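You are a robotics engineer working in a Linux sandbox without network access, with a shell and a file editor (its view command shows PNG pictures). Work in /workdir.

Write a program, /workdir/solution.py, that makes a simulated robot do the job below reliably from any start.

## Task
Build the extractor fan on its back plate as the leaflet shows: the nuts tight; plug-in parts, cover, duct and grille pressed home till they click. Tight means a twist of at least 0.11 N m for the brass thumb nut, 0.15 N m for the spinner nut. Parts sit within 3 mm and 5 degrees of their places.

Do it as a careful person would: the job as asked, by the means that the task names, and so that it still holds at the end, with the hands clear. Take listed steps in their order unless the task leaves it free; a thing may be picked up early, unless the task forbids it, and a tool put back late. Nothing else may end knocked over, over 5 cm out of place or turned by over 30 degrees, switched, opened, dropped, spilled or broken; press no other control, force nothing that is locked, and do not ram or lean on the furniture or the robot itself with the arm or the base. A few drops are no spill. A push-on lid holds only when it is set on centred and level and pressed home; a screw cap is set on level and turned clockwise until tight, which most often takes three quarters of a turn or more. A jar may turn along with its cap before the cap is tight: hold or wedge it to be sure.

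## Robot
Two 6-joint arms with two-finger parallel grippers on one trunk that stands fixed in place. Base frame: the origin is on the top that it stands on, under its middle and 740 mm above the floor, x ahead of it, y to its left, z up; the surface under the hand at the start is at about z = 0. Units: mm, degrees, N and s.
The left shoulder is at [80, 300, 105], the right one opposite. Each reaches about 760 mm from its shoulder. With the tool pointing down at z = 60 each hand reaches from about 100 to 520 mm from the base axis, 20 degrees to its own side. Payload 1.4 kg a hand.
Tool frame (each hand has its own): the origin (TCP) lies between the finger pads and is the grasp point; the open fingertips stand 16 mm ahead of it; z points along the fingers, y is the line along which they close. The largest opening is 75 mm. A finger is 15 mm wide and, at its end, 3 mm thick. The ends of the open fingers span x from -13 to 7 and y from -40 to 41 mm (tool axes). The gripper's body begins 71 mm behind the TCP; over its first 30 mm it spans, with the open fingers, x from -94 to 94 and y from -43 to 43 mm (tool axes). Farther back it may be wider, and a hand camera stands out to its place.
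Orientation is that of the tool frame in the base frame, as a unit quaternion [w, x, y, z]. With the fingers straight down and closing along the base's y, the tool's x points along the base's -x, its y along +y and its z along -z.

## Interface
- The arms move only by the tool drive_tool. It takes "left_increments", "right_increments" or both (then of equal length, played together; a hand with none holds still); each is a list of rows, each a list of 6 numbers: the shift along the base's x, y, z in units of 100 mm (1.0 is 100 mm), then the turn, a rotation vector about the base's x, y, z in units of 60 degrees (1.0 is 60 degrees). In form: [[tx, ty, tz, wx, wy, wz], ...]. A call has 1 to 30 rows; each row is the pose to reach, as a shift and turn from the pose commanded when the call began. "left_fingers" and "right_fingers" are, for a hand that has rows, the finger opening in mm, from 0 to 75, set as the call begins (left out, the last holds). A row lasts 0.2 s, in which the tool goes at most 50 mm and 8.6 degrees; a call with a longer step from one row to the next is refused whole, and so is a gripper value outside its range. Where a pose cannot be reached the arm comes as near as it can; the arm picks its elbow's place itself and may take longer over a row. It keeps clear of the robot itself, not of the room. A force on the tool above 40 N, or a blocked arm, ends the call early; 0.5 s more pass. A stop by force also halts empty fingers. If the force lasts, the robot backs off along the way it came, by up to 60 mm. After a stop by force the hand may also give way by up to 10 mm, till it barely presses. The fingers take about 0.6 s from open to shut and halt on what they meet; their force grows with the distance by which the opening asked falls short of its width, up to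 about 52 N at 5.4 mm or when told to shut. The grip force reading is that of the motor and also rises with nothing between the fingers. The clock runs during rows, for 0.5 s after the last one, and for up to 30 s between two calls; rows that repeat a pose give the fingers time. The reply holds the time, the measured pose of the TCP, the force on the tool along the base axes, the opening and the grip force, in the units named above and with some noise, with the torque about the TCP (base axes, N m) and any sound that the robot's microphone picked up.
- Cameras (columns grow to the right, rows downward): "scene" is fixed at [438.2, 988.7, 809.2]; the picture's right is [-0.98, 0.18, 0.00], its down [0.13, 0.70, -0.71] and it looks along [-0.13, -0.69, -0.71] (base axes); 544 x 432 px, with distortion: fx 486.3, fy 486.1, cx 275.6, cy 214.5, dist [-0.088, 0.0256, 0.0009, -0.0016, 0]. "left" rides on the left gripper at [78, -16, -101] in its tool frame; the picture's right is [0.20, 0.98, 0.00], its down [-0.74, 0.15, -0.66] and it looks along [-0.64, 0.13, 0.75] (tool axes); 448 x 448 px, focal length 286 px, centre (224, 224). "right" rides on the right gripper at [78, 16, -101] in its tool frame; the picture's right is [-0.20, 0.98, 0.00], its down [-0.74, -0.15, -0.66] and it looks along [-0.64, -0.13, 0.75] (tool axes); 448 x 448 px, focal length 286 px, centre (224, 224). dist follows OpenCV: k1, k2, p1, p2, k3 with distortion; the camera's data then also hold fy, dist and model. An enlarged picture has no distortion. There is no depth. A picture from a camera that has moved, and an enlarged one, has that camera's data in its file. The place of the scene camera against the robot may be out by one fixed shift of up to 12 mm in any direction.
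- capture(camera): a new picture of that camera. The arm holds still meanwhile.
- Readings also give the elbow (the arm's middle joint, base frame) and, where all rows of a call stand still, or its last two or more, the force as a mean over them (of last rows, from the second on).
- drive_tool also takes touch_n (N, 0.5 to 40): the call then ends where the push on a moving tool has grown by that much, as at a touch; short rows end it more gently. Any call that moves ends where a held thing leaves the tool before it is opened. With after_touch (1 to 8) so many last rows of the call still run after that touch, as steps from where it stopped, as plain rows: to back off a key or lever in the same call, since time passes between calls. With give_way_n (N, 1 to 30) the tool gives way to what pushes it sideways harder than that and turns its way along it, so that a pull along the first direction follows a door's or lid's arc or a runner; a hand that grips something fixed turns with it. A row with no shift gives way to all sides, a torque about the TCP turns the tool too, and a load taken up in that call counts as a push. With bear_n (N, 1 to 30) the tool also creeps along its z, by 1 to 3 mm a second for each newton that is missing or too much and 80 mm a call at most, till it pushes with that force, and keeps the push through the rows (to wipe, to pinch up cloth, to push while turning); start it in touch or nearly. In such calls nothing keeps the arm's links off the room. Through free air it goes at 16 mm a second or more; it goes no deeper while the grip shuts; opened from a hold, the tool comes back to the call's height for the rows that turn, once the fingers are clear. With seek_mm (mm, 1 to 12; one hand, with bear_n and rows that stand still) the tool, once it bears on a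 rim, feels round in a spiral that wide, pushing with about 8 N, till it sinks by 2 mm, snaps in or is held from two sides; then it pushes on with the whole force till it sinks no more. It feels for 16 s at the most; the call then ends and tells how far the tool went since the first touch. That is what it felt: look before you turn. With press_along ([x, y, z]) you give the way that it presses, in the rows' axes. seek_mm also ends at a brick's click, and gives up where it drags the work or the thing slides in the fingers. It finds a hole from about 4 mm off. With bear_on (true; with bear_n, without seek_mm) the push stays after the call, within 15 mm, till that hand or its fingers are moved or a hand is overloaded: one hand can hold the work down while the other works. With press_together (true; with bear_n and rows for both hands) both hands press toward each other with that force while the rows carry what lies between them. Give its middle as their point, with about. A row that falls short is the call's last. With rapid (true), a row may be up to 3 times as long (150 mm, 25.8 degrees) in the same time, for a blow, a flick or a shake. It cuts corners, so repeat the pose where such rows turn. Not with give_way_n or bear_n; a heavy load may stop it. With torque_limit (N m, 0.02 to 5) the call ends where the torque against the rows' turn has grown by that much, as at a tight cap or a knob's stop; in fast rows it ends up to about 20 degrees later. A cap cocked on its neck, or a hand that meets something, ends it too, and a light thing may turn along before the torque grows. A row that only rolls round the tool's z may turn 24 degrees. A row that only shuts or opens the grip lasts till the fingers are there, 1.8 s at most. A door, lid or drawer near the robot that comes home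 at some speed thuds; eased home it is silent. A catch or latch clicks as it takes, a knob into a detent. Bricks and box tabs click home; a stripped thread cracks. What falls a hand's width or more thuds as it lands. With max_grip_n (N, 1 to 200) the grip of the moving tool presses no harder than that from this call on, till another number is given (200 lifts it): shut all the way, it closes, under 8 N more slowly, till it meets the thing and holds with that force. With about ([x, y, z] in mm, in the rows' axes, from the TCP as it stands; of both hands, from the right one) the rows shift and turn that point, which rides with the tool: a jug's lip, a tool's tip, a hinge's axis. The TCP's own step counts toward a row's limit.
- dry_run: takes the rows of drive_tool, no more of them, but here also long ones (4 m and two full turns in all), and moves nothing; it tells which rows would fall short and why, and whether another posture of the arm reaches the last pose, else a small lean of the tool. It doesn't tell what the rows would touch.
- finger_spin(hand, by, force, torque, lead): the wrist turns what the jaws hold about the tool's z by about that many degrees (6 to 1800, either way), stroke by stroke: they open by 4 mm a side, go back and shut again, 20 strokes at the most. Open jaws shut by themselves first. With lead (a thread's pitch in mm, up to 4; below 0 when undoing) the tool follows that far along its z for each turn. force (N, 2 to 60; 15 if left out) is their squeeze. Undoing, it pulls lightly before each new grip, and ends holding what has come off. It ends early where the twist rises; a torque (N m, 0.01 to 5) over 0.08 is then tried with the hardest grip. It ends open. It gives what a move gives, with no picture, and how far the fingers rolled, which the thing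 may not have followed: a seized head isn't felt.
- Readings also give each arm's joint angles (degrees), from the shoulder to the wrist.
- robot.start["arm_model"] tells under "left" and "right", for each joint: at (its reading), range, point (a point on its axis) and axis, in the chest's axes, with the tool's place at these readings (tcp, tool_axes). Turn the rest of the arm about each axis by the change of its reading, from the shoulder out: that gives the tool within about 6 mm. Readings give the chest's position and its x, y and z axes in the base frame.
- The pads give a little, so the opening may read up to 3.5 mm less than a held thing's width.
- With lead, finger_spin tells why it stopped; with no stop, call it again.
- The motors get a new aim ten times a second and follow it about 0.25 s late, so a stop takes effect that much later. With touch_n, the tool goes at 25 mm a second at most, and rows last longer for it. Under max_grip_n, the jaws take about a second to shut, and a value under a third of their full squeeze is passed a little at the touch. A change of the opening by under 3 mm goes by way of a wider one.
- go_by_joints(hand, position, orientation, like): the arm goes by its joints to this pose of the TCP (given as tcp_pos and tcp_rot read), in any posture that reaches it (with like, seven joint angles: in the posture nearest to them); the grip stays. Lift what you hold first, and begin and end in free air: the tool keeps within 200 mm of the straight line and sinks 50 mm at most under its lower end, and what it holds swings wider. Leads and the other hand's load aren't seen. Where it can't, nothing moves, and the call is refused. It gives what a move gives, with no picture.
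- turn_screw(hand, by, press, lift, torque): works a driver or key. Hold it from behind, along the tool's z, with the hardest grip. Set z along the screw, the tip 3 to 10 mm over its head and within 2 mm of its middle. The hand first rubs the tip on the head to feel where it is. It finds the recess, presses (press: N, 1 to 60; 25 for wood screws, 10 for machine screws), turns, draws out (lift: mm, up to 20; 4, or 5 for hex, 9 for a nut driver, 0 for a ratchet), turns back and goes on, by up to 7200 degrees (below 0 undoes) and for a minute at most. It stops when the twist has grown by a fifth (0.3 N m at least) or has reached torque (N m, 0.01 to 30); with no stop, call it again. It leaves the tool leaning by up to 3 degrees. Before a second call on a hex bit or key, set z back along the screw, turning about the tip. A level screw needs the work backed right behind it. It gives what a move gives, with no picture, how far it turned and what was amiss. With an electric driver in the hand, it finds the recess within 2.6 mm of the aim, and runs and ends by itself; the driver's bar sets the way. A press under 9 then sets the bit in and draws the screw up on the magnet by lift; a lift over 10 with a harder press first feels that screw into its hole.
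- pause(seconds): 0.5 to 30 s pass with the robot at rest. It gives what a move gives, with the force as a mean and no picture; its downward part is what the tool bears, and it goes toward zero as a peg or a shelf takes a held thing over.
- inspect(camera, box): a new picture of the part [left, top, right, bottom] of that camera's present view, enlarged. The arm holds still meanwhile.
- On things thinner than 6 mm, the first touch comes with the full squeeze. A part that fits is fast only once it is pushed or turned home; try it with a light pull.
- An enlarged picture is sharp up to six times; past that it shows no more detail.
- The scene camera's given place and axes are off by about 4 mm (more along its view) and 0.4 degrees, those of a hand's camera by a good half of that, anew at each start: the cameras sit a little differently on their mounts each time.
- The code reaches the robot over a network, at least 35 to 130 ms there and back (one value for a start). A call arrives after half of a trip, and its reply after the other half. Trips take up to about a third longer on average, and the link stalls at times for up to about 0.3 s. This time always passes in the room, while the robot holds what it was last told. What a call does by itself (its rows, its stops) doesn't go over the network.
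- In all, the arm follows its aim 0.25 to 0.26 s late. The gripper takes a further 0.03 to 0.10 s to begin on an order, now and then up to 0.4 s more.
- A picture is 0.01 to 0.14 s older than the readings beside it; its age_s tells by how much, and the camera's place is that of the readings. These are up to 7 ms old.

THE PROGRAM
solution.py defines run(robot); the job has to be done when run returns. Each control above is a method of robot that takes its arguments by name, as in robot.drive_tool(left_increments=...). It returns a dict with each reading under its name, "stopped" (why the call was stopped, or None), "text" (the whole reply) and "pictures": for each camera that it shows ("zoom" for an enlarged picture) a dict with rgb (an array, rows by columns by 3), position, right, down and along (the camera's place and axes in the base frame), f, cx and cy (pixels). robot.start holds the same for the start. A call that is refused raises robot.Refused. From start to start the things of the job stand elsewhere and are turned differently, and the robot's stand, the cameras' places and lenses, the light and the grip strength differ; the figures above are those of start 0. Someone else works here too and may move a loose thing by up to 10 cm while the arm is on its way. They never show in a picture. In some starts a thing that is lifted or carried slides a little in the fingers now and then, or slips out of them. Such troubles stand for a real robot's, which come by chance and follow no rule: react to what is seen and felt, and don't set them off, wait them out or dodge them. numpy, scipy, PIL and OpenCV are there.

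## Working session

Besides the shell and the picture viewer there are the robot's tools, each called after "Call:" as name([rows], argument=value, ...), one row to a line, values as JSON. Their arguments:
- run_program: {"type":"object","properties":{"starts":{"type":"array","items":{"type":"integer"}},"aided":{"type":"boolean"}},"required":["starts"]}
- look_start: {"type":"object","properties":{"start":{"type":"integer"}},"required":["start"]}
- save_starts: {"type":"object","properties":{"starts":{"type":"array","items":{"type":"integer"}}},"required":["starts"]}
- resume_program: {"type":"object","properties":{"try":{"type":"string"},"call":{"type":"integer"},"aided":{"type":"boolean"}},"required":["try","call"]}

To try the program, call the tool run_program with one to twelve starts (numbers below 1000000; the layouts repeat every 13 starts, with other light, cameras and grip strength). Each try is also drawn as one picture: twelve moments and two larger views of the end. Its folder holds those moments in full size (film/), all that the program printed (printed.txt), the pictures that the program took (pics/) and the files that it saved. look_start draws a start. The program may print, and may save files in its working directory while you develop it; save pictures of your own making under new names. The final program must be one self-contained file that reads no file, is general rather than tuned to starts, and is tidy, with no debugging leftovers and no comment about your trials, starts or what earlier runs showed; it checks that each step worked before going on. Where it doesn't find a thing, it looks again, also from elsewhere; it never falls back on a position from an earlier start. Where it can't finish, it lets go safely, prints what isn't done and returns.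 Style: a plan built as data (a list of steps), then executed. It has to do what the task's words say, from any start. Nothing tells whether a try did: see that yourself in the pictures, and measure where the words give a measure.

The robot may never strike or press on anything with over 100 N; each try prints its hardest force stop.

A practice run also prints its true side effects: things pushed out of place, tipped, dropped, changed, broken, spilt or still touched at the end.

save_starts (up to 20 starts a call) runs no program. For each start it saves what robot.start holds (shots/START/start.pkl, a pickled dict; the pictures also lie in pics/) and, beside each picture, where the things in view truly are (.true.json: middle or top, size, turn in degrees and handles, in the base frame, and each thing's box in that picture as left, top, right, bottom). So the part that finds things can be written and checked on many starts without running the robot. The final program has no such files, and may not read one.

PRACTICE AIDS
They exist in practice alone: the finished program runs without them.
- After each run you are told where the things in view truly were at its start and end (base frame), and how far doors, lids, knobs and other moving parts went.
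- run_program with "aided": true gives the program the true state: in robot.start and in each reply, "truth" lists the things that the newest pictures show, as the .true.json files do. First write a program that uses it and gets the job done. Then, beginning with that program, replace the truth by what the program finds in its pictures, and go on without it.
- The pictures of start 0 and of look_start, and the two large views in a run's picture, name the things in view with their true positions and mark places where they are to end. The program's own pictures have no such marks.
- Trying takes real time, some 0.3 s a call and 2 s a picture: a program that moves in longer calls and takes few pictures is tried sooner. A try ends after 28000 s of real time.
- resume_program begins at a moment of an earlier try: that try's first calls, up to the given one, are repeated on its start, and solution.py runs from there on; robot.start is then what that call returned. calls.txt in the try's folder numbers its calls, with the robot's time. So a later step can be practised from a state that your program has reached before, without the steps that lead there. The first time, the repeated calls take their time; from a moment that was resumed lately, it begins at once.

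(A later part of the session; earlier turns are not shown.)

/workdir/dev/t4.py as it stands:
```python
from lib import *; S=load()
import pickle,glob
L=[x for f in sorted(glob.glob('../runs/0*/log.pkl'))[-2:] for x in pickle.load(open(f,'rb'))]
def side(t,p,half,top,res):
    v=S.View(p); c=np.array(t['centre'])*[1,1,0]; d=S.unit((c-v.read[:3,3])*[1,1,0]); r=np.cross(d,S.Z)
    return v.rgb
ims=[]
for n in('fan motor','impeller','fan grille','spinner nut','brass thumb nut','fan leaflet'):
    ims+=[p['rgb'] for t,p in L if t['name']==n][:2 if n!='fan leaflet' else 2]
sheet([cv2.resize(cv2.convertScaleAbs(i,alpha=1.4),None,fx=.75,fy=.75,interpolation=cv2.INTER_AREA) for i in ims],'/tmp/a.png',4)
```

```bash
cd /workdir && cat src/g_room.py src/h_grips.py; cat /tmp/t4.py
```

```text
# ---------------------------------------------------------------------------------------------- free space

TRAVEL_HEIGHT, TRAVEL_MARGIN = 105.0, 25.0
ARM_GUARD = 45.0  # The robot will not bring its arms nearer to each other than this.


def arm_balls(chain, q):
    """Balls (x, y, z, radius) that cover the arm behind the hand: the camera and wrist first, the upper arm last."""
    (shoulder, elbow, joint, middle), T = chain.skeleton(q)
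    aside = -16 * chain.side
    hand = carry(T, [(84, aside, -108), (50, aside, -118), (18, aside, -122), (-44, 0, -120)])
    wrist_motor = middle + 72 * unit(np.cross(middle - joint, np.cross(elbow - shoulder, joint - elbow)))
    links = [a + (b - a) * share for a, b in ((joint, elbow), (elbow, shoulder)) for share in (0, 0.2, 0.4, 0.6, 0.8)]
    return np.c_[np.vstack([hand, wrist_motor, middle, links]), [22, 16, 16, 48, 42, 42, 42, 36, 36, 36, 42, 50, 42, 38, 38, 42]]


def distance_to(bodies, points, radii=0.0, limit=40.0):
    """The least distance, up to limit, between some balls and some bodies."""
    radii = np.broadcast_to(radii, len(points))
    low, high = points.min(0) - radii.max(), points.max(0) + radii.max()
    for body in bodies:
        model, middle = body.model, body.middle
        if norm(middle - np.clip(middle, low, high)) < model.reach + limit:
            own = (points - body.T[:3, 3]) @ body.T[:3, :3]
            to_box = norm(own - np.clip(own, model.low, model.high))
            near = to_box - radii < limit
            if near.any():
                apart = model.distance(own[near])
                limit = min(limit, (np.where(to_box[near] > 0, np.maximum(apart, to_box[near]), apart) - radii[near]).min())
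    return limit


@dataclass
class Space:
    """What one arm must keep clear of, with its fingers at some opening and a load (a body in the tool's frame)."""
    arm: Arm
    bodies: list
    other_arm: np.ndarray
    opening: float
    load: Body = None
    floor: float = 4.0

    def points(self, T):
        cloud = hand_model(round(self.opening)).cloud
        return carry(T, cloud if self.load is None else np.vstack([cloud, carry(self.load.T, self.load.model.cloud)]))

    def measure(self, q):
        """The clearance from all things, the height of the hand's or the load's lowest point, and the tool's place."""
        T, balls = self.arm.chain.tool(q), arm_balls(self.arm.chain, q)
        points = self.points(T)
        behind_fingers = np.flatnonzero(hand_model(round(self.opening)).cloud[:, 2] < -40)
        clear = min(distance_to(self.bodies, points), distance_to(self.bodies, balls[:11, :3], balls[:11, 3]),
                    min((balls[:11, 2] - balls[:11, 3]).min(), points[behind_fingers, 2].min()) - self.floor)
        coarse = np.c_[points[::12], np.full(len(points[::12]), 8.0)]
        for one, other in ((np.vstack([coarse, balls]), self.other_arm), (np.vstack([coarse, balls[:4]]), balls[12:])):
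            clear = min(clear, (norm(one[:, None, :3] - other[:, :3]) - one[:, 3:] - other[:, 3]).min())
        return clear, points[:, 2].min(), T[:3, 3]

    def free(self, q, margin=TRAVEL_MARGIN, height=TRAVEL_MARGIN):
        if q is None:
            return False
        clear, low, _ = self.measure(q)
        return clear >= margin and low >= height

    def raised(self, q, height, reach=np.inf):
        """Joint angles that lift everything held to the height, drawn in to reach, with as little tilt as will do."""
        T = self.arm.chain.tool(q)
        out = (T[:3, 3] - T[:3, :3] @ WRIST_TO_TCP - self.arm.chain.base) * (1, 1, 0)
        T = shifted(T, -unit(out) * max(0, norm(out) - reach))
        for tilt in range(0, 61, 6):
            tilted = pose(T[:3, 3], turn(np.cross(unit(out), Z) * tilt) @ T[:3, :3])
            lifted = self.arm.chain.solve(shifted(tilted, Z * max(0, height - self.points(tilted)[:, 2].min())))
            if lifted is not None:
                return lifted
        return q

    def detours(self, start, goal):
        """Corners through which a path may run, the plainest first."""
        def drawn_back(q):
            further = self.arm.chain.solve(self.arm.chain.tool(q) @ pose(-45 * Z))
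            return [q] if further is None else [q, further]

        yield []
        for height, reach in ((120, np.inf), (160, np.inf), (130, 330), (220, np.inf), (190, 270), (300, 330)):
            for leave, come in product(drawn_back(start), drawn_back(goal)):
                first, last = self.raised(leave, height, reach), self.raised(come, height, reach)
                for middle in ([], [np.r_[first[:4], last[4:]]], [np.r_[last[:4], first[4:]]]):
                    yield [leave, first, *middle, last, come]
                yield [leave, self.raised(leave, 120), first, last, self.raised(come, 120), come]

    def route(self, start, goal):
        """A path of joint angles that runs high and clear of everything, with less margin if need be; or None."""
        ends, known = [self.measure(q) for q in (start, goal)], {}

        def leeway(q):
            """The share of the wanted clearance that a posture has; less is wanted near the two ends."""
            key = q.round(2).tobytes()
            if key not in known:
                clear, low, at = self.measure(q)
                wanted = min(TRAVEL_MARGIN, *(c - 3 + 0.12 * norm(at - p) for c, _, p in ends))
                high = min(TRAVEL_HEIGHT, *(h - 12 + 0.6 * norm((at - p)[:2]) for _, h, p in ends))
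                known[key] = (low >= high) * (1.0 if clear >= wanted else clear / max(wanted, 3))
            return known[key]

        for share in (1.0, 0.7, 0.45):
            for via in self.detours(start, goal):
                corners = [start, *via, goal]
                path = [q for a, b in zip(corners, corners[1:]) if a is not b
                        for q in np.linspace(a, b, int(abs(b - a).max() / 3) + 2)[1:]]
                if all(leeway(q) >= share for q in path[::4] + path):
                    return path or [goal]
        return None


# ---------------------------------------------------------------------------------------------- grips

@dataclass
class Hold:
    """A place to grip a part: where the fingertips' middle goes, the way they close and the width.

    Fingers that come askew by some degrees turn the part by so much as they shut. A curved wall settles in the
    middle of the pads, which lies some mm `aside` of their tips. A hold that costs over 10 serves only to carry.
    """
    at: tuple
    closing: np.ndarray
    width: float
    cost: float = 0.0
    skew: float = 0.0
    aside: float = 0.0


def all_round(height, width):
    return [Hold((0, 0, height), heading(azimuth), width) for azimuth in range(0, 360, 12)]


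def across_box(height, along_x, along_y):
    """Holds on opposite faces of a box; those that come askew are for where the arm cannot reach otherwise."""
    return [Hold((0, 0, height + 5 * bool(skew)), heading(azimuth), along_y if azimuth % 180 else along_x, abs(skew), skew)
            for azimuth in range(0, 360, 90) for skew in (0, -15, 15, -30, 30) if azimuth % 180 or abs(skew) < 30]


@dataclass(eq=False)
class Kind:
    """A kind of part, with its weight in N. It looks the same after a turn by `period` degrees (0: any turn).

    `falls` are the turns by which it may come to rest when it falls. A reversible part has the same shape upside down.
    """
    name: str
    count: int
    weight: float
    period: float
    hues: tuple
    holds: list
    falls: tuple = ()
    reversible: bool = False

    @property
    def model(self):
        return MODELS[self.name]

    @property
    def centre(self):
        return self.model.middle * Z

    def resting(self, R, at):
        """The pose of such a part on the table, turned by R and with its centre over a point."""
        return pose((*(at[:2] - R[:2] @ self.centre), -(self.model.corners @ R[2]).min()), R)

    def settled(self, T, up):
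        """The pose on the table that is nearest to T and has some way up."""
        return self.resting(levelled(T[:3, :3], up), carry(T, self.centre))

    def turns(self, R, least):
        """The turns about the vertical, at least so many, that cover all the ways a part turned by R can look."""
        period = self.period if abs(R[2, 2]) > 0.5 else 180 if self.reversible else 360
        count = max(least, int(period * self.model.reach / 500)) if period else 1
        return [turn(Z * yaw) @ R for yaw in sorted(wrap(np.arange(count) / count, 1) * period, key=abs)]

    def facing(self, T, way):
        """Of a pose and one that looks the same upside down, that in which the part's top points more or less some way."""
        return T @ pose(2 * self.centre, turn(180 * X)) if self.reversible and T[:3, 2] @ way < -0.5 else T

    @cached_property
    def bulk(self):
        """The side of a square that is about as large as the part looks."""
        grid = np.mgrid[-120:120:1.0, -120:120:1.0].reshape(2, -1).T
        eye = 3000 * unit(np.array([1.0, 0.5, 1.6]))
        rays = unit(grid @ np.linalg.svd(eye[None])[2][1:] - eye)
        return np.sqrt((cast([Body(self.model, np.eye(4))], eye, rays)[2] >= 0).sum())


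ON_SIDE, ON_END, ON_HEAD = 90 * X, 90 * Y, 180 * X
KINDS = {kind.name: kind for kind in (
    Kind("grommet", 3, 0.0, 0, ("black", "grey"), all_round(2.5, 16), (ON_SIDE,), True),
    Kind("motor", 1, 1.5, 120, ("black", "grey", "wood"), all_round(18, 42), (112 * X,)),
    Kind("thumb nut", 3, 0.2, 0, ("yellow", "wood"), all_round(13, 17), (ON_SIDE, ON_HEAD)),
    Kind("damp sensor", 1, 0.1, 180, ("black", "grey"), across_box(12, 20, 18), (ON_SIDE, ON_END), True),
    Kind("timer", 1, 0.1, 180, ("red",), across_box(14, 28, 16), (ON_SIDE, ON_END), True),
    Kind("capacitor", 1, 0.1, 0, ("yellow", "wood"), all_round(15, 18), (ON_SIDE, ON_HEAD)),
    Kind("cover", 1, 0.5, 180, ("grey",),
         [Hold((0, y, 33 if skew else 20), heading(azimuth), 44, abs(y) / 3 + abs(skew), skew)
          for y, azimuth, skew in product(range(-48, 49, 12), (0, 180), (0, -12, 12, -24, 24))]),
    Kind("impeller", 1, 0.4, 60, ("blue",), all_round(19.5, 38.5)),
    Kind("spinner nut", 1, 0.1, 0, ("grey",), all_round(3, 26), (ON_SIDE, ON_HEAD)),
    Kind("duct", 1, 1.2, 0, ("grey",), [Hold(61 * heading(azimuth) + 64 * Z, heading(azimuth + flip), 3, aside=-5)
                                        for azimuth in range(0, 360, 12) for flip in (0, 180)], (ON_SIDE,)),
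    Kind("grille", 1, 0.5, 0, ("grey",), all_round(12.5, 34.5)))}


@dataclass(eq=False)
class Part:
    """A part and its pose: in the base frame when loose, the tool's when held, and the plate's when fitted."""
    kind: Kind
    T: np.ndarray
    merit: float = 0.0

    def body(self, frame=np.eye(4), unsure=False):
        return Body(self.kind.model, frame @ self.T, unsure)

    @property
    def centre(self):
        return carry(self.T, self.kind.centre)

    @property
    def up(self):
        """The way up, in the part's own frame."""
        return self.T[2, :3]

    @property
    def upright(self):
        return self.up[2] > 0.5


def backed(T, by):
    return T @ pose((0, 0, -by))


@dataclass(eq=False)
class Grip:
    """The tool's pose in a part's frame, and how far back along the fingers its approach begins.

    The part is put down again with the vector `lands` of its frame pointing up, and comes to rest with `ends` so.
    """
    kind: Kind
    T: np.ndarray
    tilt: float
    width: float
    back: float
    cost: float
    askew: np.ndarray
    lands: np.ndarray
    ends: np.ndarray

    @property
    def only_to_carry(self):
        return self.cost - abs(self.tilt) > 10

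    @property
    def opening(self):
        return round(np.clip(self.width + 16 + abs(yaw_of(self.askew)), 32, 75))

    def on(self, T, back=0.0):
        """The pose of the open hand at a part that stands at T, or so far back along the fingers."""
        return backed(T @ self.askew @ self.T, back)

    @cached_property
    def fits(self):
        """Whether the open hand is clear of the part itself."""
        hand, T = hand_model(self.opening), self.on(np.eye(4))
        return min(self.kind.model.distance(carry(T, hand.cloud)).min(),
                   hand.distance(carry(inverse(T), self.kind.model.cloud)).min()) > 1.2


TILTS = (0, 8, -8, 15, -15, 24, -24, 31, -31, 38, -38, 44, -44, 50, -50, -56, -62)
LOW_TILTS = (-44, 31)  # Beyond these the hand's body meets the table when the fingertips are near it.


def tilted_grips(kind, hold, up):
    """The grips at a hold on a part in whose frame `up` points up. A grip is tilted about the line along which it closes."""
    closing, at, fallen = hold.closing, np.array(hold.at, float), up[2] < 0.5
    if fallen:
        at[2] = max(at[2], kind.centre[2])
    for tilt in TILTS if abs(closing @ up) < 0.01 and not (fallen and hold.skew) else ():
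        R = np.c_[np.cross(closing, up), closing, up] @ turn(Y * tilt) @ DOWN
        tcp = at - R @ (hold.aside, 0, TIP - 4)
        tcp += up * (at @ up - 5 * fallen - min((tcp + R @ (x, 0, TIP)) @ up for x in (FINGER[0][1], 7)))
        back = min(((kind.model.corners - at) @ up).max() + 15, 38) / -(R[:, 2] @ up)
        askew = pose(at, turn(Z * hold.skew)) @ inverse(pose(at))
        yield Grip(kind, pose(tcp, R), tilt, hold.width, back, abs(tilt) + hold.cost + 100 * fallen, askew, up, up)


def righted(grip):
    """Versions of a grip that tip a fallen part far enough to rock onto its foot or, from its head, onto its side."""
    closing, up = grip.T[:3, 1], grip.lands
    for angle in (-90, 90) if up[2] < -0.5 else [np.degrees(np.arctan2(np.cross(Z, up) @ closing, up[2]))]:
        by = np.clip(grip.tilt + angle, *LOW_TILTS) - grip.tilt
        if by * np.sign(angle) >= np.ptp(LOW_TILTS):
            yield replace(grip, cost=grip.cost - 80, lands=up @ turn(closing * by), ends=up @ turn(closing * angle))


@lru_cache(None)
def grips_of(kind, up=(0, 0, 1)):
    """The grips of a kind of part, the best first."""
    up = unit(np.array(up, float))
    grips = [grip for hold in kind.holds for grip in tilted_grips(kind, hold, up)]
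    if up[2] < 0.5:
        grips += [version for grip in grips for version in righted(grip)]
        lengthwise = [Hold(kind.centre, way, kind.model.high[2], 20) for way in (Z, -Z) if kind.model.high[2] < 40]
        grips += [grip for hold in lengthwise for grip in tilted_grips(kind, hold, up)]
    return sorted(grips, key=lambda grip: grip.cost)
import sys; sys.path.insert(0,'/workdir/dev')
from xlib import *
import glob
np.set_printoptions(linewidth=200,suppress=True)
def load2(ch,q):
    points,R=ch.bones(q); s,e,j,m=points[:,0]; h=m+60*R[0,2]; return e+1.3*j+.9*h-3.2*s
for p in sorted(glob.glob('runs/0[45]*/survey.state')):
    try: b=offline(p)
    except Exception as e: continue
    S0=list(b.gauge.sightings); worst=max(abs((a.chain.flaws-FLAW_MEAN)/FLAW_SPREAD).max() for a in b.arms)
    odd=[s for s in S0 if load2(s.arm.chain,s.q)<150]
    print(p[5:16],'worst %.1f'%worst,len(S0),end=' ')
    if odd:
        b.gauge.sightings=[s for s in S0 if s not in odd] if 0 else [s for s in S0 if all(s is not o for o in odd)]
        for a in b.arms: a.chain=Chain(a.name,FLAW_MEAN)
        for _ in range(3): b.gauge.solve()
        for s in odd:
            e=gap(s.arm.chain.camera(s.q),b.gauge.plate@s.camera); J=s.arm.chain.jacobian(s.q,s.arm.chain.mount[:3,3]); w=np.repeat([1,5],3)
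            print('|',s.arm.name[0],s.q[:3].round(),'load %.0f'%load2(s.arm.chain,s.q),'dq',np.linalg.lstsq(J*w[:,None],e*w,rcond=None)[0].round(1),end=' ')
    print()
```

```bash
cd /workdir && cat src/k_handling.py src/m_plan.py
```

```text
# ---------------------------------------------------------------------------------------------- handling

# Ways in which a part may have slid or swung between the fingers.
SLIPS = np.array([[x, 0, z, 0, swing, 0.0] for x, z, swing in
                  ((0, 0, 0), (0, 5, 0), (0, -4, 0), (5, 0, 0), (-5, 0, 0), (0, 0, 8), (0, 0, -8), (0, 10, 0), (0, 15, 0))])
PINCH = np.array([0, 0, TIP - 4])


def by_cost(options, *costs):
    """Yields options of finite cost, the cheapest first. Their costs add up, and are reckoned only as they are needed."""
    queue = [(0.0, k, 0) for k in range(len(options))]
    while queue:
        total, k, stage = heappop(queue)
        if stage == len(costs):
            yield options[k]
        elif (total := total + costs[stage](options[k])) < np.inf:
            heappush(queue, (total, k, stage + 1))


def posture_cost(chain, q):
    """Grows as joints come near their limits, and as the hand comes near the foot of an arm."""
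    hand = carry(chain.tool(q), [(-22, 0, -76), (-66, 0, -95)])
    feet = np.c_[np.full(2, 60), 300 * np.sign(hand[:, 1]), np.minimum(hand[:, 2], 92)]
    return np.maximum(0, 10 - room_of(q)).sum() + abs(q[5]) / 25 + 2 * max(0, 145 - norm(hand - feet).min())


def way_cost(space, poses, least):
    """The cost of passing through some poses of the tool; infinite if one is out of reach or has too little room."""
    joints = [space.arm.chain.solve(T, 3.0) for T in poses]
    if any(q is None for q in joints):
        return np.inf
    clear = np.inf
    for q in joints:
        clear = min(clear, space.measure(q)[0])
        if clear < least:
            return np.inf
    return max(posture_cost(space.arm.chain, q) for q in joints) + 40 / (clear + 1)


class Handler(Surveyor):
    """Picks parts up and puts them down."""

    def __init__(self, robot):
        super().__init__(robot)
        self.failed_grips = []

    def grip_cost(self, arm, part, grip, but=(), least=3.0):
        """The cost of a grip where the part stands: room, the camera's sight of the part, and failures with its like."""
        poses = [grip.on(part.T, grip.back * share) for share in (0, 0.5, 1)]
        space = self.space(arm, grip.opening, [part, *but], False)
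        cost = way_cost(space, poses, least)
        if cost == np.inf:
            return cost
        eye = carry(poses[-1], arm.chain.mount[:3, 3])
        sights = carry(part.T, part.kind.model.cloud[::5]) - eye
        hidden = (cast(space.bodies, eye, unit(sights))[0] < norm(sights) - 2).mean()
        alike = sum(hand is arm and norm(gap(T, poses[0])) < 25 for hand, T in self.failed_grips)
        return cost + 120 * hidden ** 2 + 20 * alike

    def choose_grip(self, arm, part, onward=lambda grip: 0.0, but=()):
        """The best grip on a loose part, or None; onward tells the cost of what is to follow with a grip."""
        def own_cost(grip):
            return grip.cost if arm.chain.solve(grip.on(part.T), 3.0) is not None and grip.fits else np.inf

        grips = by_cost(grips_of(part.kind, tuple(part.up.round(4) + 0.0)), own_cost, onward,
                        lambda grip: self.grip_cost(arm, part, grip, but))
        refusals = 0
        for grip in grips:
            before, at = (arm.chain.solve(grip.on(part.T, back)) for back in (grip.back, 0))
            space = replace(self.space(arm, grip.opening, [part, *but]), load=Body(part.kind.model, inverse(grip.T)))
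            away = space.route(before, PARKED)
            if away and arm.allows([*np.linspace(arm.q, PARKED, 12), *away[::-1], before, at]):
                return grip
            refusals += 1 if away else 8
            if refusals > 30:
                break
        return None

    def choose_hand(self, part, but=()):
        """The arm that grips a part best, and its grip."""
        options = [(arm, self.choose_grip(arm, part, but=but)) for arm in self.arms]
        return min((option for option in options if option[1]), key=lambda option: option[1].cost, default=(None, None))

    def fit_held(self, arm, view, others, prior, spans, slip=SLIPS[0]):
        """Fits the held part to a picture, as if it had slipped so. Gives its pose in the tool's frame, and the match."""
        tool = arm.tool
        result = fit([view], arm.camera, [arm.held.body(tool)], [self.hand(arm)] + others, tool @ pose(PINCH), prior, spans, slip)
        return inverse(tool) @ result.move @ tool @ arm.held.T, result.match

    def watch_held(self, arm, view, others):
        """Follows the held part if it has crept, slid or swung between the fingers. Gives how well it matches the picture."""
        self.check_hold(arm)
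        held = arm.held
        match = self.fit_held(arm, view, others, [0.01] * 6, [0.8])[1]
        for share, gain, prior, spans, slips in ((0.7, 0.1, [0.2, 0.2, 0.2, 0.2, 0.5, 0.2], [1.5, 1, 0.6], SLIPS[:1]),
                                                 (0.6, 0.25, [1, 0.5, 3, 0.5, 5, 0.5], [4, 2.5, 1.5, 1, 0.6], SLIPS)):
            if match < share * held.merit:
                T, better = max((self.fit_held(arm, view, others, prior, spans, slip) for slip in slips), key=lambda fit: fit[1])
                if better > match + gain:
                    held.T, match = T, better
        return match

    def held_view(self, arm):
        corners = arm.held.kind.model.corners
        return self.close_view(arm, carry(arm.tool @ arm.held.T, np.vstack([corners - 5, corners + 5])))

    def doubt(self, part, spread):
        """Takes note that a loose part may be anywhere within about so many mm."""
        part.merit, self.unseen = LIKELY, np.maximum(self.unseen, 3 * around(part.T[:3, 3], spread))

    def reach_for(self, arm, part, grip):
        """Brings the open hand before a loose part and measures it from there. Gives its pose."""
        name, planned = part.kind.name, grip.on(part.T)
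        self.travel(arm, arm.chain.solve(grip.on(part.T, grip.back), 1.0), grip.opening)
        T, rise, result = self.measure_loose(arm, part, 14)
        there = result.merit(1.3) > POOR
        if there:
            part.T, part.merit = T, 1.0
        elif result.count > 20:
            self.doubt(part, 70)
        self.notice(self.look(arm))
        if not there or part not in self.loose:
            self.failed_grips.append((arm, planned))
            raise Trouble(f"the {name} is not where it was")
        part.merit = 0.7
        if norm(gap(planned, grip.on(part.T))) > 20 or self.grip_cost(arm, part, grip, least=0.5) == np.inf:
            raise Trouble(f"the {name} needs another grip")
        return shifted(T, Z * rise)

    def pick(self, arm, part, grip):
        """Grips a loose part and lifts it clear; one that cannot be made out in the fingers is set back."""
        T = self.reach_for(arm, part, grip)
        self.slide(arm, shifted(grip.on(T), Z * 3))
        shoulder = arm.trim(grip.on(T), PINCH, 0.6, lean=0.7, turn_within=1.0, above=2.0)
        if norm((carry(arm.tool, PINCH) - carry(grip.on(T), PINCH))[:2]) > 4:
            self.failed_grips.append((arm, grip.on(part.T)))
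            raise Trouble(f"the fingers do not get to the {part.kind.name}")
        arm.lower(shoulder)
        arm.grip(grip.width + 3, 2)
        arm.grip(0, 4, max_grip_n=200)
        arm.hold, arm.taken_from, taken_at = grip, part, arm.tool
        if max(1.2, grip.width - 5) < arm.opening < grip.width + 3:
            arm.held = Part(part.kind, inverse(taken_at) @ T @ grip.askew, 0.8)
            arm.held.T[1, 3] = inverse(grip.T)[1, 3]
            self.loose.remove(part)
            self.slide(arm, backed(taken_at, grip.back))
            view, others = self.held_view(arm), self.scenery(unsure=True)
            arm.held.T = self.fit_held(arm, view, others, [3, 1.5, 2, 0.7, 1.5, 1.5], [4, 2.5, 2, 1.5, 1, 1, 0.6, 0.6])[0]
            arm.held.merit = self.watch_held(arm, view, others)
            if arm.held.merit > POOR:
                return
            self.slide(arm, taken_at, 6.0)
            self.loose.append(part)
        self.failed_grips.append((arm, grip.on(part.T)))
        self.doubt(part, 50)
        self.let_go(arm, grip.opening)
        raise Trouble(f"the fingers have no good hold on the {part.kind.name}")

    def let_go(self, arm, opening):
        """Opens the fingers and draws them back."""
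        arm.relax()
        arm.held = None
        arm.grip(max(arm.opening, arm.hold.width) + 1, 3)
        arm.grip(opening, 2)
        self.slide(arm, backed(arm.tool, arm.hold.back))

    def free_spots(self, arm, kind):
        """Places for a part on the table, those first that are roomy and handy for this arm and the left one."""
        radius, height = kind.model.high[1:]
        things, merits, spots = self.scenery(), {}, []
        for x, y in product(range(100, 601, 20), range(-300, 561, 20)):
            points = np.array([[x, y, 4.0], [x, y, 20.0]])
            awkward = sum(weight * max(0, abs(norm(points[0] - hand.chain.base) - 320) - 70)
                          for hand, weight in ((self.left, 0.4), (arm, 0.2)))
            if awkward < 100 and self.table.distance(points[0] - 50 * Z) < -20:
                room = distance_to(things, points, radius, 70 + height / 3)
                if room > 15 + height / 4:
                    merits[x, y] = room - awkward - abs(y - 100) / 30
        for x, y in sorted(merits, key=merits.get, reverse=True):
            if all(norm(spot - (x, y)) > 35 for spot in spots):
                spots.append(np.array([x, y]))
        return spots

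    def landing(self, arm, T):
        """The tool's poses before and as it stands the held part at T."""
        return [backed(T @ inverse(arm.held.T), back) for back in (arm.hold.back, 0)]

    def choose_spot(self, arm, suits):
        """The pose in which to let the held part go: on the best free spot where it then suits, or else on any."""
        kind, grip, before = arm.held.kind, arm.hold, arm.taken_from
        space = replace(self.space(arm, grip.opening, loaded=False), floor=-np.inf)
        spots, R = self.free_spots(arm, kind)[:60] + [before.centre], levelled(before.T[:3, :3], grip.lands)
        for R, test, least in ((R, suits, 8.0), (R, bool, 3.0), (before.T[:3, :3], bool, 3.0)):
            for spot in spots:
                places = [kind.resting(turn(Z * yaw) @ R, spot) for yaw in range(0, 360, 15)]
                places = by_cost(places, lambda T: way_cost(space, self.landing(arm, T), least))
                for T in islice(places, 4 if R[2, 2] > 0.5 else None):
                    above, at = map(arm.chain.solve, self.landing(arm, T))
                    if test(self.released(arm, T)) and self.way(arm, above, beyond=[at]):
                        return T
        raise Trouble(f"there is no free spot for the {kind.name}")

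    def released(self, arm, T):
        """The held part as it comes to rest when it is let go at a pose."""
        up = max(arm.hold.ends, arm.taken_from.up, key=lambda up: up @ T[2, :3])
        return Part(arm.held.kind, arm.held.kind.settled(T, up), 0.7)

    def put_down(self, arm, suits=bool):
        """Sets the held part down on a free spot where it suits. Gives the part as it rests there."""
        held, grip = arm.held, arm.hold
        T = self.choose_spot(arm, suits)
        self.travel(arm, arm.chain.solve(self.landing(arm, T)[0]))
        self.watch_held(arm, self.held_view(arm), self.scenery(unsure=True))
        self.notice(self.look(arm))
        goal = self.landing(arm, T)[1]
        if way_cost(replace(self.space(arm, grip.opening), floor=-np.inf), [goal], 1.0) == np.inf:
            raise Trouble(f"the spot for the {held.kind.name} will not do")
        self.slide(arm, shifted(goal, Z * 3))
        arm.lower(arm.trim(shifted(goal, -2 * Z), held.T[:3, 3], 3.0, lean=1.0, turn_within=3.0, above=5.0))
        self.check_hold(arm)
        part = self.released(arm, arm.tool @ held.T)
        self.loose.append(part)
        self.let_go(arm, grip.opening)
        return part

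    def bring_near(self, part, suits, patience=2):
        """Moves a loose part to a free spot where it suits; parts that are in the way of the hand go first."""
        self.park(self.left)
        arm, grip = self.choose_hand(part)
        if grip is None and patience:
            arm, grip = self.choose_hand(part, but=self.loose)
            for other in [other for other in self.loose if grip and other is not part]:
                if self.grip_cost(arm, part, grip, [rest for rest in self.loose if rest is not other]) == np.inf:
                    self.bring_near(other, lambda moved: norm(moved.T[:2, 3] - part.T[:2, 3]) > 150, patience - 1)
            arm, grip = self.choose_hand(part)
        if grip is None:
            self.doubt(part, 70)
            raise Trouble(f"no hand can grip the {part.kind.name}")
        self.park(self.other(arm))
        self.pick(arm, part, grip)
        self.park(arm)
        top = self.put_down(arm, suits).T[:3, 2]
        if part.kind in self.fallen:
            self.fallen[part.kind] = top
        self.park(self.right)

    def uncover(self, kind):
        """Finds the loose parts of a kind after the largest part, which may hide one, has been moved."""
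        for large in sorted(self.loose, key=lambda part: -part.kind.bulk)[:1]:
            self.unseen = np.maximum(self.unseen, 3 * around(large.centre, 100))
            self.bring_near(large, lambda moved: norm(moved.centre - large.centre) > 150)
        parts = self.find(kind)
        if not parts:
            raise Stuck(f"no {kind.name} is to be seen")
        return parts


# ---------------------------------------------------------------------------------------------- the job

PLAN = [
    *(Step("grommet", stud + DECK * Z, 35, 25, "laid") for stud in STUDS),
    Step("motor", (0, 0, DECK + 2), 33, 15, "laid"),
    *(Step("thumb nut", stud + (DECK + 13) * Z, 24, 12, "screwed", rest=6, pitch=1.0, twist=0.11) for stud in STUDS),
    Step("damp sensor", (SOCKET_X, -40, DECK), 18, 6.3, "pressed", tilt=15),
    Step("timer", (SOCKET_X, 0, DECK), 18, 6.3, "pressed", tilt=15),
    Step("capacitor", (SOCKET_X, 40, DECK), 18, 6.3, "pressed", tilt=15),
    Step("cover", (SOCKET_X, 0, DECK), 42, 4.6, "pressed", tilt=15),
    Step("impeller", (0, 0, DECK + 38), 51, 42, "laid", onto="motor"),
    Step("spinner nut", (0, 0, DECK + 68), 21, 12, "screwed", onto="motor", rest=7.5, pitch=1.25, twist=0.15),
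    Step("duct", (0, 0, DECK), 96, 6, "pressed"),
    Step("grille", (0, 0, DECK + 84.2), 45, 7.8, "let go and pressed", rest=3.5, push=0),
]


def run(robot):
    fitter, left_to_do = Fitter(robot), list(PLAN)
    try:
        fitter.draw_in()
        fitter.persist(fitter.survey)
        while left_to_do:
            fitter.persist(fitter.install, left_to_do[0])
            print("Fitted:", left_to_do.pop(0).name)
        fitter.persist(fitter.secure)
    except (Stuck, Trouble, robot.Refused) as trouble:
        print(f"Stopped: {trouble}. Not done: {', '.join(step.name for step in left_to_do)}.")
    fitter.withdraw()
```

```bash
cd /workdir && cat src/l_fitting.py
```

```text
# ---------------------------------------------------------------------------------------------- fitting

@dataclass(eq=False)
class Step:
    """One part to fit, with its foot at a place in the plate's frame.

    It comes straight down from `start` mm over its seat, meets its guide at `entry` mm, and slides down to `rest`
    mm with a push of some N. The guide belongs to the plate, or to the fitted part `onto`. As its finish it is
    "laid" there, "pressed" till it clicks, "let go and pressed" from above, or "screwed" down a thread of some
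    pitch till it holds a twist (N m). The hand leans by `tilt` degrees at the most.
    """
    name: str
    at: tuple
    start: float
    entry: float
    finish: str
    onto: str = None
    rest: float = 0.0
    push: float = 3.0
    tilt: float = 31.0
    pitch: float = 1.0
    twist: float = 0.0

    @property
    def kind(self):
        return KINDS[self.name]

    @property
    def seat(self):
        return pose(self.at)


SCREW_TILT = -15  # A hand that leans so has its wrist over the nut, and turns it with the wrist alone.

WRIST_DRAG = 0.09  # N m that the wrist's own friction adds to a twist

LIGHT_PRESSES, HARD_PRESSES = (4, 8, 12), (17, 24)  # N

# Large parts that latch in one exact place. Once fitted they show where the plate is, much of which they hide.
LANDMARKS = ("cover", "duct")

# Where a part feels for its guide, along and across the camera's line of sight.
PROBES = ((0, 0), (0.8, 0), (-0.8, 0), (0, 0.8), (0, -0.8), (1.7, 0), (-1.7, 0))


def screw_yaw(T):
    """The turn about the vertical of a tool that leans as it does for screwing."""
    return yaw_of(T @ pose(R=turn(Y * SCREW_TILT) @ DOWN).T)


def lowest_tip(T):
    """The point of the shut fingers, in the tool's frame, that stands lowest."""
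    return np.array(min(([x, 0, TIP] for x in (FINGER[0][1], 7)), key=lambda tip: T[2, :3] @ tip))


class Fitter(Handler):
    """Brings parts home on the plate with the left hand. `work` is the plate's pose as that hand sees it just now."""

    def __init__(self, robot):
        super().__init__(robot)
        self.buttons = {}  # For each latched part that lies open: the tool's pose, on the plate, that presses it.

    @property
    def catches(self):
        """How many more catches hold than did as this attempt at a step began."""
        return self.left.catches + self.right.catches

    def stroke_range(self, step):
        """The longest range of yaw, from its counter-clockwise end, through which the hand can turn a nut."""
        grip = next(grip for grip in grips_of(step.kind) if grip.tilt == SCREW_TILT)
        space, yaws = self.space(self.left, grip.width + 9, loaded=False), np.arange(0, 360, 4)
        turns = [[self.plate @ step.seat @ standing(0, 0, yaw - screw_yaw(grip.T), height) @ grip.T
                  for height in (0, step.rest)] for yaw in yaws]
        free = [way_cost(space, poses, 2.5) < np.inf for poses in turns]
        lengths = [next(n for n in range(len(yaws)) if not free[k - n]) for k in range(len(yaws))]
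        if max(lengths) < 12:
            raise Trouble(f"there is no room to turn the {step.name}")
        first = yaws[np.argmax(lengths)]
        return first, first - 4 * (max(lengths) - 1)

    def seating(self, step):
        """A function that gives, for a grip, the least cost of fitting the part with it and the part's pose for that."""
        known = {}
        first, last = self.stroke_range(step) if step.finish == "screwed" else (0, 0)

        def cost_of(T, grip):
            key = (T[:3].round(1) + 0.0).tobytes()
            if key not in known:
                poses = [shifted(self.plate @ T, Z * h) for h in (0, step.entry, step.start)]
                known[key] = way_cost(self.space(self.left, grip.width + 8, loaded=False),
                                      poses + [backed(poses[0], grip.back)], 1.5)
            return known[key]

        @lru_cache(None)
        def best(grip):
            seats = [step.seat @ standing(0, 0, yaw) for yaw in np.arange(0, 360, step.kind.period or 12)]
            if step.finish == "screwed":
                seats = [seat for seat in seats
                         if grip.tilt == SCREW_TILT and (first - screw_yaw(seat @ grip.T)) % 360 < first - last]
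            if abs(grip.tilt) > step.tilt or grip.only_to_carry:
                seats = []
            return min(((cost_of(seat @ grip.T, grip), seat) for seat in seats), key=lambda option: option[0],
                       default=(np.inf, None))

        return best

    def fetch(self, step):
        """Gets a part into the left hand, by way of a free spot if need be. Gives the pose that it is to have."""
        self.park(self.right)
        seating = self.seating(step)

        def direct(part):
            return part.upright and self.choose_grip(self.left, part, lambda grip: seating(grip)[0])

        def handy(part):
            return direct(part) or not part.upright and any(
                self.choose_grip(arm, part, lambda grip: 0.0 if grip.ends @ part.up < 0.5 else np.inf) for arm in self.arms)

        for _ in range(6):
            parts = self.find(step.kind) or self.uncover(step.kind)
            self.park(self.right)
            for part in parts:
                grip = direct(part)
                if grip:
                    self.pick(self.left, part, grip)
                    return seating(grip)[1]
            self.bring_near(min(parts, key=lambda part: min(norm(part.centre - arm.chain.base) for arm in self.arms)), handy)
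        raise Trouble(f"the left hand cannot take the {step.name}")

    def sight(self, step, seat, doubt):
        """Fits the plate, whose place is in doubt by so many mm, to new pictures. Gives the pictures."""
        arm = self.left
        corners, entry = step.kind.model.corners, self.work @ seat @ pose(Z * step.entry)
        points = carry(entry, corners * (1, 1, 0)), carry(arm.tool @ arm.held.T if arm.held else self.work @ seat, corners)
        views = [arm.picture(), self.close_view(arm, np.vstack(points))]
        marks = [part for part in self.fitted if part.kind.name in LANDMARKS]
        bodies = [Body(PLATE, self.work)] + [part.body(self.work) for part in marks]
        others = self.hiding() + [part.body(self.work, True) for part in self.fitted if part not in marks]
        found = fit(views, arm.camera, bodies, others, entry, doubt * np.repeat([1, 0.2], 3), [2 * doubt, 1.5, 1.2, 0.8])
        if found.match < 0.65:
            slid = slid_across(views[0], arm.camera, bodies[0], bodies[1:] + others, bodies[0].middle, 15)
            again = fit(views, arm.camera, bodies, others, entry, np.repeat([6, 1], 3), [7, 5, 3, 2, 1.2, 0.8],
                        twist_of(inverse(entry) @ slid @ entry))
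            found = again if again.match > found.match + 0.03 else found
        if found.match < 0.5:
            raise Trouble("the back plate cannot be made out")
        self.work = found.move @ self.work
        if arm.held:
            assembly = [Body(PLATE, self.work)] + [part.body(self.work) for part in self.fitted]
            if self.watch_held(arm, views[1], assembly) < POOR / 2:
                raise Trouble(f"the {step.name} cannot be made out in the fingers")
        return views

    def hiding(self):
        arm = self.left
        return [self.hand(arm)] + [part.body(unsure=True) for part in self.loose] + ([arm.held.body(arm.tool, True)] if arm.held else [])

    def fit_fitted(self, part, views, doubt):
        """Fits a part on the plate to some pictures. Gives its pose in the plate's frame, and the fit."""
        rest = [Body(PLATE, self.work)] + [other.body(self.work) for other in self.fitted if other is not part]
        found = fit(views, self.left.camera, [part.body(self.work)], self.hiding() + rest, self.work @ part.T, doubt, [2, 1.2, 0.8])
        return inverse(self.work) @ found.move @ self.work @ part.T, found

    def over(self, seat, height):
        """The tool's pose at which the held part stands at a height over a seat; a round part may keep its turn."""
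        held, seat = self.left.held, self.work @ seat
        yaw = 0 if held.kind.period else yaw_of(inverse(seat) @ self.left.tool @ held.T)
        return seat @ standing(0, 0, yaw, height) @ inverse(held.T)

    def height(self, seat):
        return (inverse(self.work @ seat) @ self.left.tool @ self.left.held.T)[2, 3]

    def bear(self, goal, force, point):
        """Takes the tool toward a pose while a point of it pushes down with a force."""
        arm = self.left
        q = arm.chain.solve(goal, -1.0)
        if q is None:
            raise Trouble("the left arm cannot reach")
        self.check_move(arm, arm.push(q, -force * Z, point, 4 + int(norm(gap(arm.tool, goal)[:3]) / 4)))

    def bear_down(self, seat, height, force):
        """Pushes the held part toward a height over its seat."""
        self.bear(self.over(seat, height), force, self.left.held.T[:3, 3])

    def approach(self, step, seat):
        """Brings the held part close over its guide. Gives its seat, which follows the part that it goes onto."""
        arm, self.work = self.left, self.plate
        self.travel(arm, arm.chain.solve(shifted(self.plate @ seat, Z * step.start) @ inverse(arm.held.T), 0.5))
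        views = self.sight(step, seat, 2.0)
        for guide in (part for part in self.fitted if part.kind.name == step.onto):
            T, found = self.fit_fitted(guide, views, [0.7, 0.7, 0.1, 0.1, 0.1, 1.0])
            if found.match > 0.5 and found.count > 60:
                guide.T = T
            seat = shifted(seat, (guide.T[:3, 3] - seat[:3, 3]) * (1, 1, 0))
        if step.start > step.entry + 20:
            self.slide(arm, self.over(seat, step.entry + 14), 10.0)
            self.sight(step, seat, 1.5)
        return seat

    def sink(self, step, seat):
        """Pushes the held part down from the mouth of its guide. Gives whether it went as far as it should."""
        if step.finish == "pressed":
            for force in LIGHT_PRESSES:
                self.bear_down(seat, 0, force)
                if self.catches > 0:
                    return True
            self.left.relax()
            self.sight(step, seat, 0.8)
            return self.height(seat) < step.entry / 2 - 0.5
        for height in sorted({max(step.entry - 8, step.rest), step.rest}, reverse=True):
            self.bear_down(seat, height, step.push)
            if self.height(seat) > height + 1 + step.entry / 5:
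                return False
        return True

    def insert(self, step, seat):
        """Sets the held part into its guide and pushes it down; where it stands on the rim, it tries a little aside."""
        arm = self.left
        sight = unit(carry(inverse(self.work), arm.camera[:3, 3]) * (1, 1, 0) - seat[:3, 3] * (1, 1, 0))
        for along, across in PROBES:
            aim = shifted(seat, along * sight + across * np.cross(Z, sight))
            self.slide(arm, self.over(aim, step.entry + 5), 8.0)
            for _ in range(2):
                self.sight(step, seat, 0.8)
                shoulder = arm.trim(self.over(aim, step.entry), arm.held.T[:3, 3], 0.25, above=4.0)
            if norm((inverse(self.work @ aim) @ arm.tool @ arm.held.T)[:2, 3]) > 3:
                continue
            arm.lower(shoulder + 1.3 * (step.push > 0))
            if self.sink(step, seat):
                return
            arm.relax()
        raise Trouble(f"the {step.name} does not go in")

    def screw(self, step, seat):
        """Turns the held nut down by long strokes, gripped too lightly to do harm, and tightens it by short, firm ones."""
        arm, grip, axis = self.left, self.left.hold, self.work @ pose(seat[:3, 3])
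        opening, (first, last) = grip.width + 9, self.stroke_range(step)
        arm.held = None

        def yaw():
            return first + 30 - (first + 30 - screw_yaw(inverse(axis) @ arm.tool)) % 360

        def stroke(end, spin, fingers, wait=4, **options):
            """Turns the hand about the nut. Gives how far it turned clockwise, and the twist that it ended with."""
            start, height = yaw(), max(0, step.rest - step.pitch * turned / 360)
            path = [arm.chain.solve(axis @ standing(0, 0, angle - screw_yaw(grip.T), height) @ grip.T, -1.0)
                    for angle in np.linspace(start, end, int(abs(end - start) / 4) + 2)]
            if any(q is None for q in path):
                self.let_go(arm, opening)
                raise Trouble(f"the hand cannot turn the {step.name}")
            path = [q + arm.strain(-1.5 * Z * (fingers == 0), np.zeros(3), q) for q in path]
            rows = arm.rows_along(path, 50, spin)
            if arm.drive(path[:1] * wait + rows + rows[-1:] * 2, fingers, **options):
                arm.grip(opening)
                arm.anchor()
            return start - yaw(), arm.reply["left_moment"][2] - WRIST_DRAG

        turned, due, misses, twists = 0, 360 * step.rest / step.pitch - 15, 0, []
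        while turned < 720 * step.rest / step.pitch and misses < 3:
            if turned < due - 10:
                by, twist = stroke(max(last, yaw() - due + turned), 7.4, 0, max_grip_n=3800 * step.twist / grip.width)
                due, twists = turned if twist > 0.7 * step.twist else due, []
            else:
                by, twist = stroke(yaw() - (5 if twists and twists[-1] > step.twist else 10), 3, 0, 0 if twists else 6, max_grip_n=200)
                twists.append(twist)
            turned += by
            held = abs(arm.opening - grip.width) < 5
            if held and twists and (twist > 2 * step.twist or len(twists) > 4 and min(twists[-5:]) > 1.3 * step.twist):
                return
            if len(twists) > 7 and max(twists[-4:]) < 0.6 * step.twist:
                due = turned + 180
            if not held:
                due, misses = turned, misses + 1
            if not held or yaw() < last + (10 if twists else 40):
                stroke(first, 11, opening, rapid=True)
                twists = []
        self.let_go(arm, opening)
        raise Trouble(f"the {step.name} does not get tight")

    def press_on(self, button, wanted):
        """Presses with the fingertips, harder till so many catches have taken."""
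        arm, above, touching = self.left, self.left.tool, self.work @ button
        arm.grip(2)
        self.slide(arm, shifted(touching, 6 * Z), 6.0)
        for force in LIGHT_PRESSES + HARD_PRESSES:
            if force in LIGHT_PRESSES or self.catches < wanted:
                self.bear(touching, force, lowest_tip(touching))
        arm.relax()
        self.slide(arm, above, 8.0)

    def secure(self):
        """Presses the latched parts home again if a catch has been heard to let go."""
        for step, button in self.buttons.items():
            poses = [shifted(self.plate @ button, height * Z) for height in (25, 6)]
            if self.catches < 0 and way_cost(self.space(self.left, 2), poses, 2.0) < np.inf:
                self.work = self.plate
                self.travel(self.left, self.left.chain.solve(poses[0]), 2)
                self.sight(step, step.seat, 2.0)
                self.press_on(button, -1)
        if self.catches < 0:
            print("A catch has let go, and has not taken again.")
        self.left.catches = self.right.catches = 0

    def latch(self, step, seat, held, held_at):
        """Makes sure that a part that has just been let go has clicked home; else it is taken out again."""
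        grip = inverse(self.work) @ held_at
        top = carry(grip, PINCH) * (1, 1, 0) + carry(seat, step.kind.model.high) * Z
        button = shifted(grip, top - carry(grip, lowest_tip(grip)))
        if self.catches < 1:
            self.press_on(button, 1)
        if self.catches < 1:
            self.take_back(held, held_at)
            if step.kind in self.fallen:
                self.fallen[step.kind] = -Z
            raise Trouble(f"the {step.name} does not click home")
        self.left.catches -= 1
        self.fitted.append(Part(step.kind, seat))
        self.buttons = {other: T for other, T in self.buttons.items()
                        if step.kind.model.distance(carry(inverse(seat) @ T, lowest_tip(T))) > 3} | {step: button}

    def take_back(self, held, held_at):
        """Grips a part again that has just been let go."""
        arm = self.left
        arm.grip(arm.hold.width + 9)
        self.slide(arm, held_at, 8.0)
        arm.grip(0, 5)
        arm.held = held

    def confirm(self, step, part):
        """Looks, from elsewhere too if need be, whether a part that has been let go sits in its place."""
        arm, others = self.left, None
        self.fitted.append(part)
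        for _ in range(4):
            with suppress(Trouble):
                if others:
                    self.travel(arm, others.pop(len(others) // 2))
                T, found = self.fit_fitted(part, self.sight(step, part.T, 1.5), [1, 1, 1, 0.5, 0.5, 3])
                if found.count > 30 and found.match > POOR and norm(T[:3, 3] - part.T[:3, 3]) < 3:
                    return
            others = others or self.viewpoints(arm, part.body(self.work).middle)
        self.fitted.remove(part)
        self.unseen = np.maximum(self.unseen, 3 * around(self.plate[:3, 3], 150))
        raise Trouble(f"the {step.name} is not in its place")

    def install(self, step):
        """Carries out a step of the plan."""
        arm = self.left
        self.secure()
        seat = self.approach(step, self.fetch(step))
        self.insert(step, seat)
        held, held_at = arm.held, arm.tool
        if step.finish == "screwed":
            self.screw(step, seat)
        self.let_go(arm, arm.hold.width + 9)
        if step.finish.endswith("pressed"):
            self.latch(step, seat, held, held_at)
        else:
            yaw = yaw_of(inverse(self.work @ seat) @ held_at @ held.T)
            self.confirm(step, Part(step.kind, seat @ standing(0, 0, yaw)))

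    def empty_hands(self):
        """Gets both hands clear, and puts down what they hold."""
        for arm in self.arms:
            self.back_off(arm)
            if arm.held:
                self.put_down(arm)

    def persist(self, action, *arguments):
        """Carries out an action; after a mishap it starts afresh."""
        for _ in range(8):
            try:
                self.empty_hands()
                return action(*arguments)
            except (Trouble, self.robot.Refused) as trouble:
                print(f"Trying again: {trouble}.")
        raise Stuck("there have been too many mishaps")

    def withdraw(self):
        """Puts down what is held, and takes the hands away from the work."""
        for action in (self.empty_hands, self.empty_hands, lambda: self.park(self.left), lambda: self.park(self.right)):
            try:
                action()
            except (Trouble, self.robot.Refused) as trouble:
                print(trouble)
```

```bash
cd /workdir && timeout 500 python /tmp/t4.py 2>&1 | cut -c1-260
```

```text
040_start26 worst 1.5 11 
040_start27 worst 2.9 11 | l [-30. -62. 133.] load -201 dq [-1.1 -0.2 -0.1 -0.1 -0.6 -0.7] 
040_start28 worst 2.7 11 | l [ 46. -60. 138.] load -144 dq [ 1.  -0.6  0.1 -0.   0.8  0.7] 
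040_start29 worst 2.8 11 | l [ 24. -37. 133.] load 120 dq [-0.3  0.4 -0.7  0.6 -0.2 -0.2] | l [ 40. -45. 137.] load 32 dq [ 0.2 -0.2  0.1 -0.1 -0.1 -0. ] 
040_start30 worst 1.7 11 | l [ 41. -64. 138.] load -190 dq [-0.5 -0.6 -0.   0.  -0.4 -0.4] 
040_start31 worst 2.9 11 | l [ 19. -49. 136.] load -19 dq [ 0.  -0.5  0.2 -0.2 -0.  -0. ] | l [ 46. -51. 139.] load -38 dq [ 0.4 -0.2 -0.1  0.1  0.2  0.2] 
040_start32 worst 1.6 11 | l [ 27. -32. 115.] load 128 dq [-0.3 -0.1 -0.   0.1 -0.4 -0. ] 
040_start33 worst 2.8 11 | l [ 19. -43. 135.] load 45 dq [-0.1  0.1 -0.1 -0.  -0.1  0.1] 
040_start34 worst 2.0 11 | l [ 41. -64. 137.] load -197 dq [-0.7 -0.5 -0.4  0.4 -0.6 -0.5] 
040_start35 worst 1.7 11 | l [ 21. -42. 135.] load 62 dq [-0.1  0.1 -0.  -0.1 -0.  -0. ] 
040_start36 worst 1.7 11 | l [ 15. -40. 134.] load 82 dq [ 0.   0.5 -0.9  0.7  0.1  0.1] | l [ 35. -42. 136.] load 65 dq [ 0.2 -0.   0.2 -0.2  0.2  0.1] 
040_start37 worst 5.6 11 | l [ 37. -60. 138.] load -151 dq [-1.7 -0.8  0.  -0.4 -1.6 -1.2] 
043_start30 worst 2.4 11 | l [ 42. -64. 138.] load -190 dq [-0.4 -0.5 -0.1 -0.1 -0.2 -0.3] 
044_start38 worst 1.9 11 | l [  5. -53. 137.] load -74 dq [-0.1 -0.3 -0.2  0.4 -0.2 -0. ] 
044_start39 worst 1.7 11 | l [  9. -50. 136.] load -30 dq [-0.7 -0.  -0.7  0.5 -0.6 -0.5] | l [ 35. -53. 138.] load -65 dq [ 0.7 -0.3  0.2 -0.1  0.5  0.4] 
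044_start40 worst 2.8 11 | l [ 32. -63. 135.] load -207 dq [ 1.9 -0.5  0.1  0.1  1.5  1.5] | l [-29. -62. 134.] load -196 dq [ 0.3 -0.5 -0.  -0.   0.4  0.4] 
044_start41 worst 2.6 11 | l [ 16. -50. 136.] load -32 dq [-0.3  0.2 -0.7  0.5 -0.  -0.2] | l [ 51. -60. 139.] load -140 dq [ 1.7 -0.7  0.2  0.   1.4  1.2] 
044_start42 worst 2.9 11 | l [ 24. -37. 132.] load 128 dq [-0.1  0.4 -0.8  0.7 -0.2 -0.1] 
044_start44 worst 2.9 11 | l [ 19. -49. 136.] load -23 dq [ 0.3 -0.5  0.1 -0.2  0.2  0.1] | l [ 45. -51. 138.] load -43 dq [ 0.3  0.2 -0.4  0.3  0.3  0.3] 
044_start45 worst 1.7 11 | l [  9. -32. 114.] load 129 dq [-0.6 -0.1 -0.   0.2 -0.5 -0.6] 
044_start46 worst 3.3 11 | l [ 20. -43. 135.] load 47 dq [-0.1  0.4 -0.2  0.1  0.   0.2] 
044_start47 worst 2.5 11 | l [ 43. -65. 136.] load -211 dq [-0.7 -0.2 -0.5  0.3 -0.7 -0.5] 
044_start48 worst 1.7 11 | l [ 21. -42. 135.] load 64 dq [-0.4  0.3 -0.2  0.1 -0.2 -0.1] 
044_start49 worst 1.5 11 | l [ 15. -40. 134.] load 88 dq [ 0.   0.4 -0.8  0.6  0.1 -0. ] | l [ 35. -41. 136.] load 77 dq [ 0.2 -0.2  0.3 -0.2  0.1  0.1] 
044_start50 worst 5.4 11 | l [ 34. -60. 138.] load -148 dq [-1.3 -0.7 -0.  -0.3 -1.4 -1. ] 
048_start40 worst 2.8 10 | l [ 31. -64. 135.] load -208 dq [ 2.  -0.5  0.2  0.   1.3  1.3] | l [-28. -63. 134.] load -198 dq [-0.  -0.4  0.  -0.1  0.1  0.2] 
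048_start41 worst 2.7 11 | l [ 16. -49. 136.] load -29 dq [ 0.1  0.1 -0.7  0.4  0.1  0. ] | l [ 49. -60. 139.] load -139 dq [ 0.8 -0.5  0.1 -0.2  0.6  0.6] 
048_start42 worst 2.8 11 | l [ 24. -37. 133.] load 124 dq [ 0.   0.3 -0.7  0.6 -0.1  0. ] | l [ 41. -45. 138.] load 30 dq [-0.  -0.1  0.1 -0.  -0.2  0.1] 
048_start45 worst 1.7 11 | l [  8. -32. 114.] load 130 dq [-0.4  0.1 -0.   0.2 -0.3 -0.4] 
050_start52 worst 1.9 11 | l [  7. -51. 138.] load -43 dq [-0.2 -0.1 -0.7  0.7 -0.1 -0.2] 
050_start53 worst 4.4 10 | l [ 47. -66. 136.] load -243 dq [ 4.2  0.1 -0.3  1.1  2.9  3.3] | l [-28. -60. 146.] load -121 dq [ 0.5 -0.6 -0.1  0.2  0.4  0.4] 
050_start54 worst 3.0 11 | l [ 51. -59. 138.] load -135 dq [ 0.8 -0.8  0.2 -0.1  0.7  0.6] 
050_start55 worst 2.7 11 | l [ 24. -37. 133.] load 126 dq [-0.2  0.4 -0.7  0.6 -0.2 -0.2] | l [ 41. -44. 138.] load 40 dq [ 0.5 -0.2  0.1 -0.   0.2  0.2] 
050_start56 worst 1.9 11 | l [ 44. -64. 138.] load -194 dq [ 0.1 -0.2 -0.3  0.2  0.   0.1] 
050_start57 worst 3.0 11 | l [ 18. -49. 136.] load -20 dq [-0.4  0.1 -0.  -0.2 -0.2 -0.1] | l [ 43. -53. 138.] load -68 dq [ 0.1 -0.4 -0.2  0.  -0.   0. ] 
050_start58 worst 23.5 11 | l [ 46. -66. 137.] load -223 dq [ 2.5 -1.1 -0.3  0.   2.   1.7] 
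050_start59 worst 2.9 11 | l [ 20. -43. 135.] load 51 dq [-0.3  0.2 -0.1 -0.1 -0.2  0.1] 
050_start60 worst 2.2 11 | l [ 47. -64. 138.] load -194 dq [-1.  -0.7 -0.3  0.4 -0.9 -0.7] 
050_start61 worst 1.5 11 
050_start62 worst 2.7 11 | l [ 15. -40. 134.] load 89 dq [ 0.2  0.4 -0.9  0.8  0.1  0.2] | l [ 34. -41. 136.] load 76 dq [ 0.3 -0.1  0.1 -0.1  0.2  0.2] 
050_start64 worst 3.3 11 | l [ 40. -58. 138.] load -116 dq [ 0.1 -1.   0.1  0.  -0.   0.3] 
```

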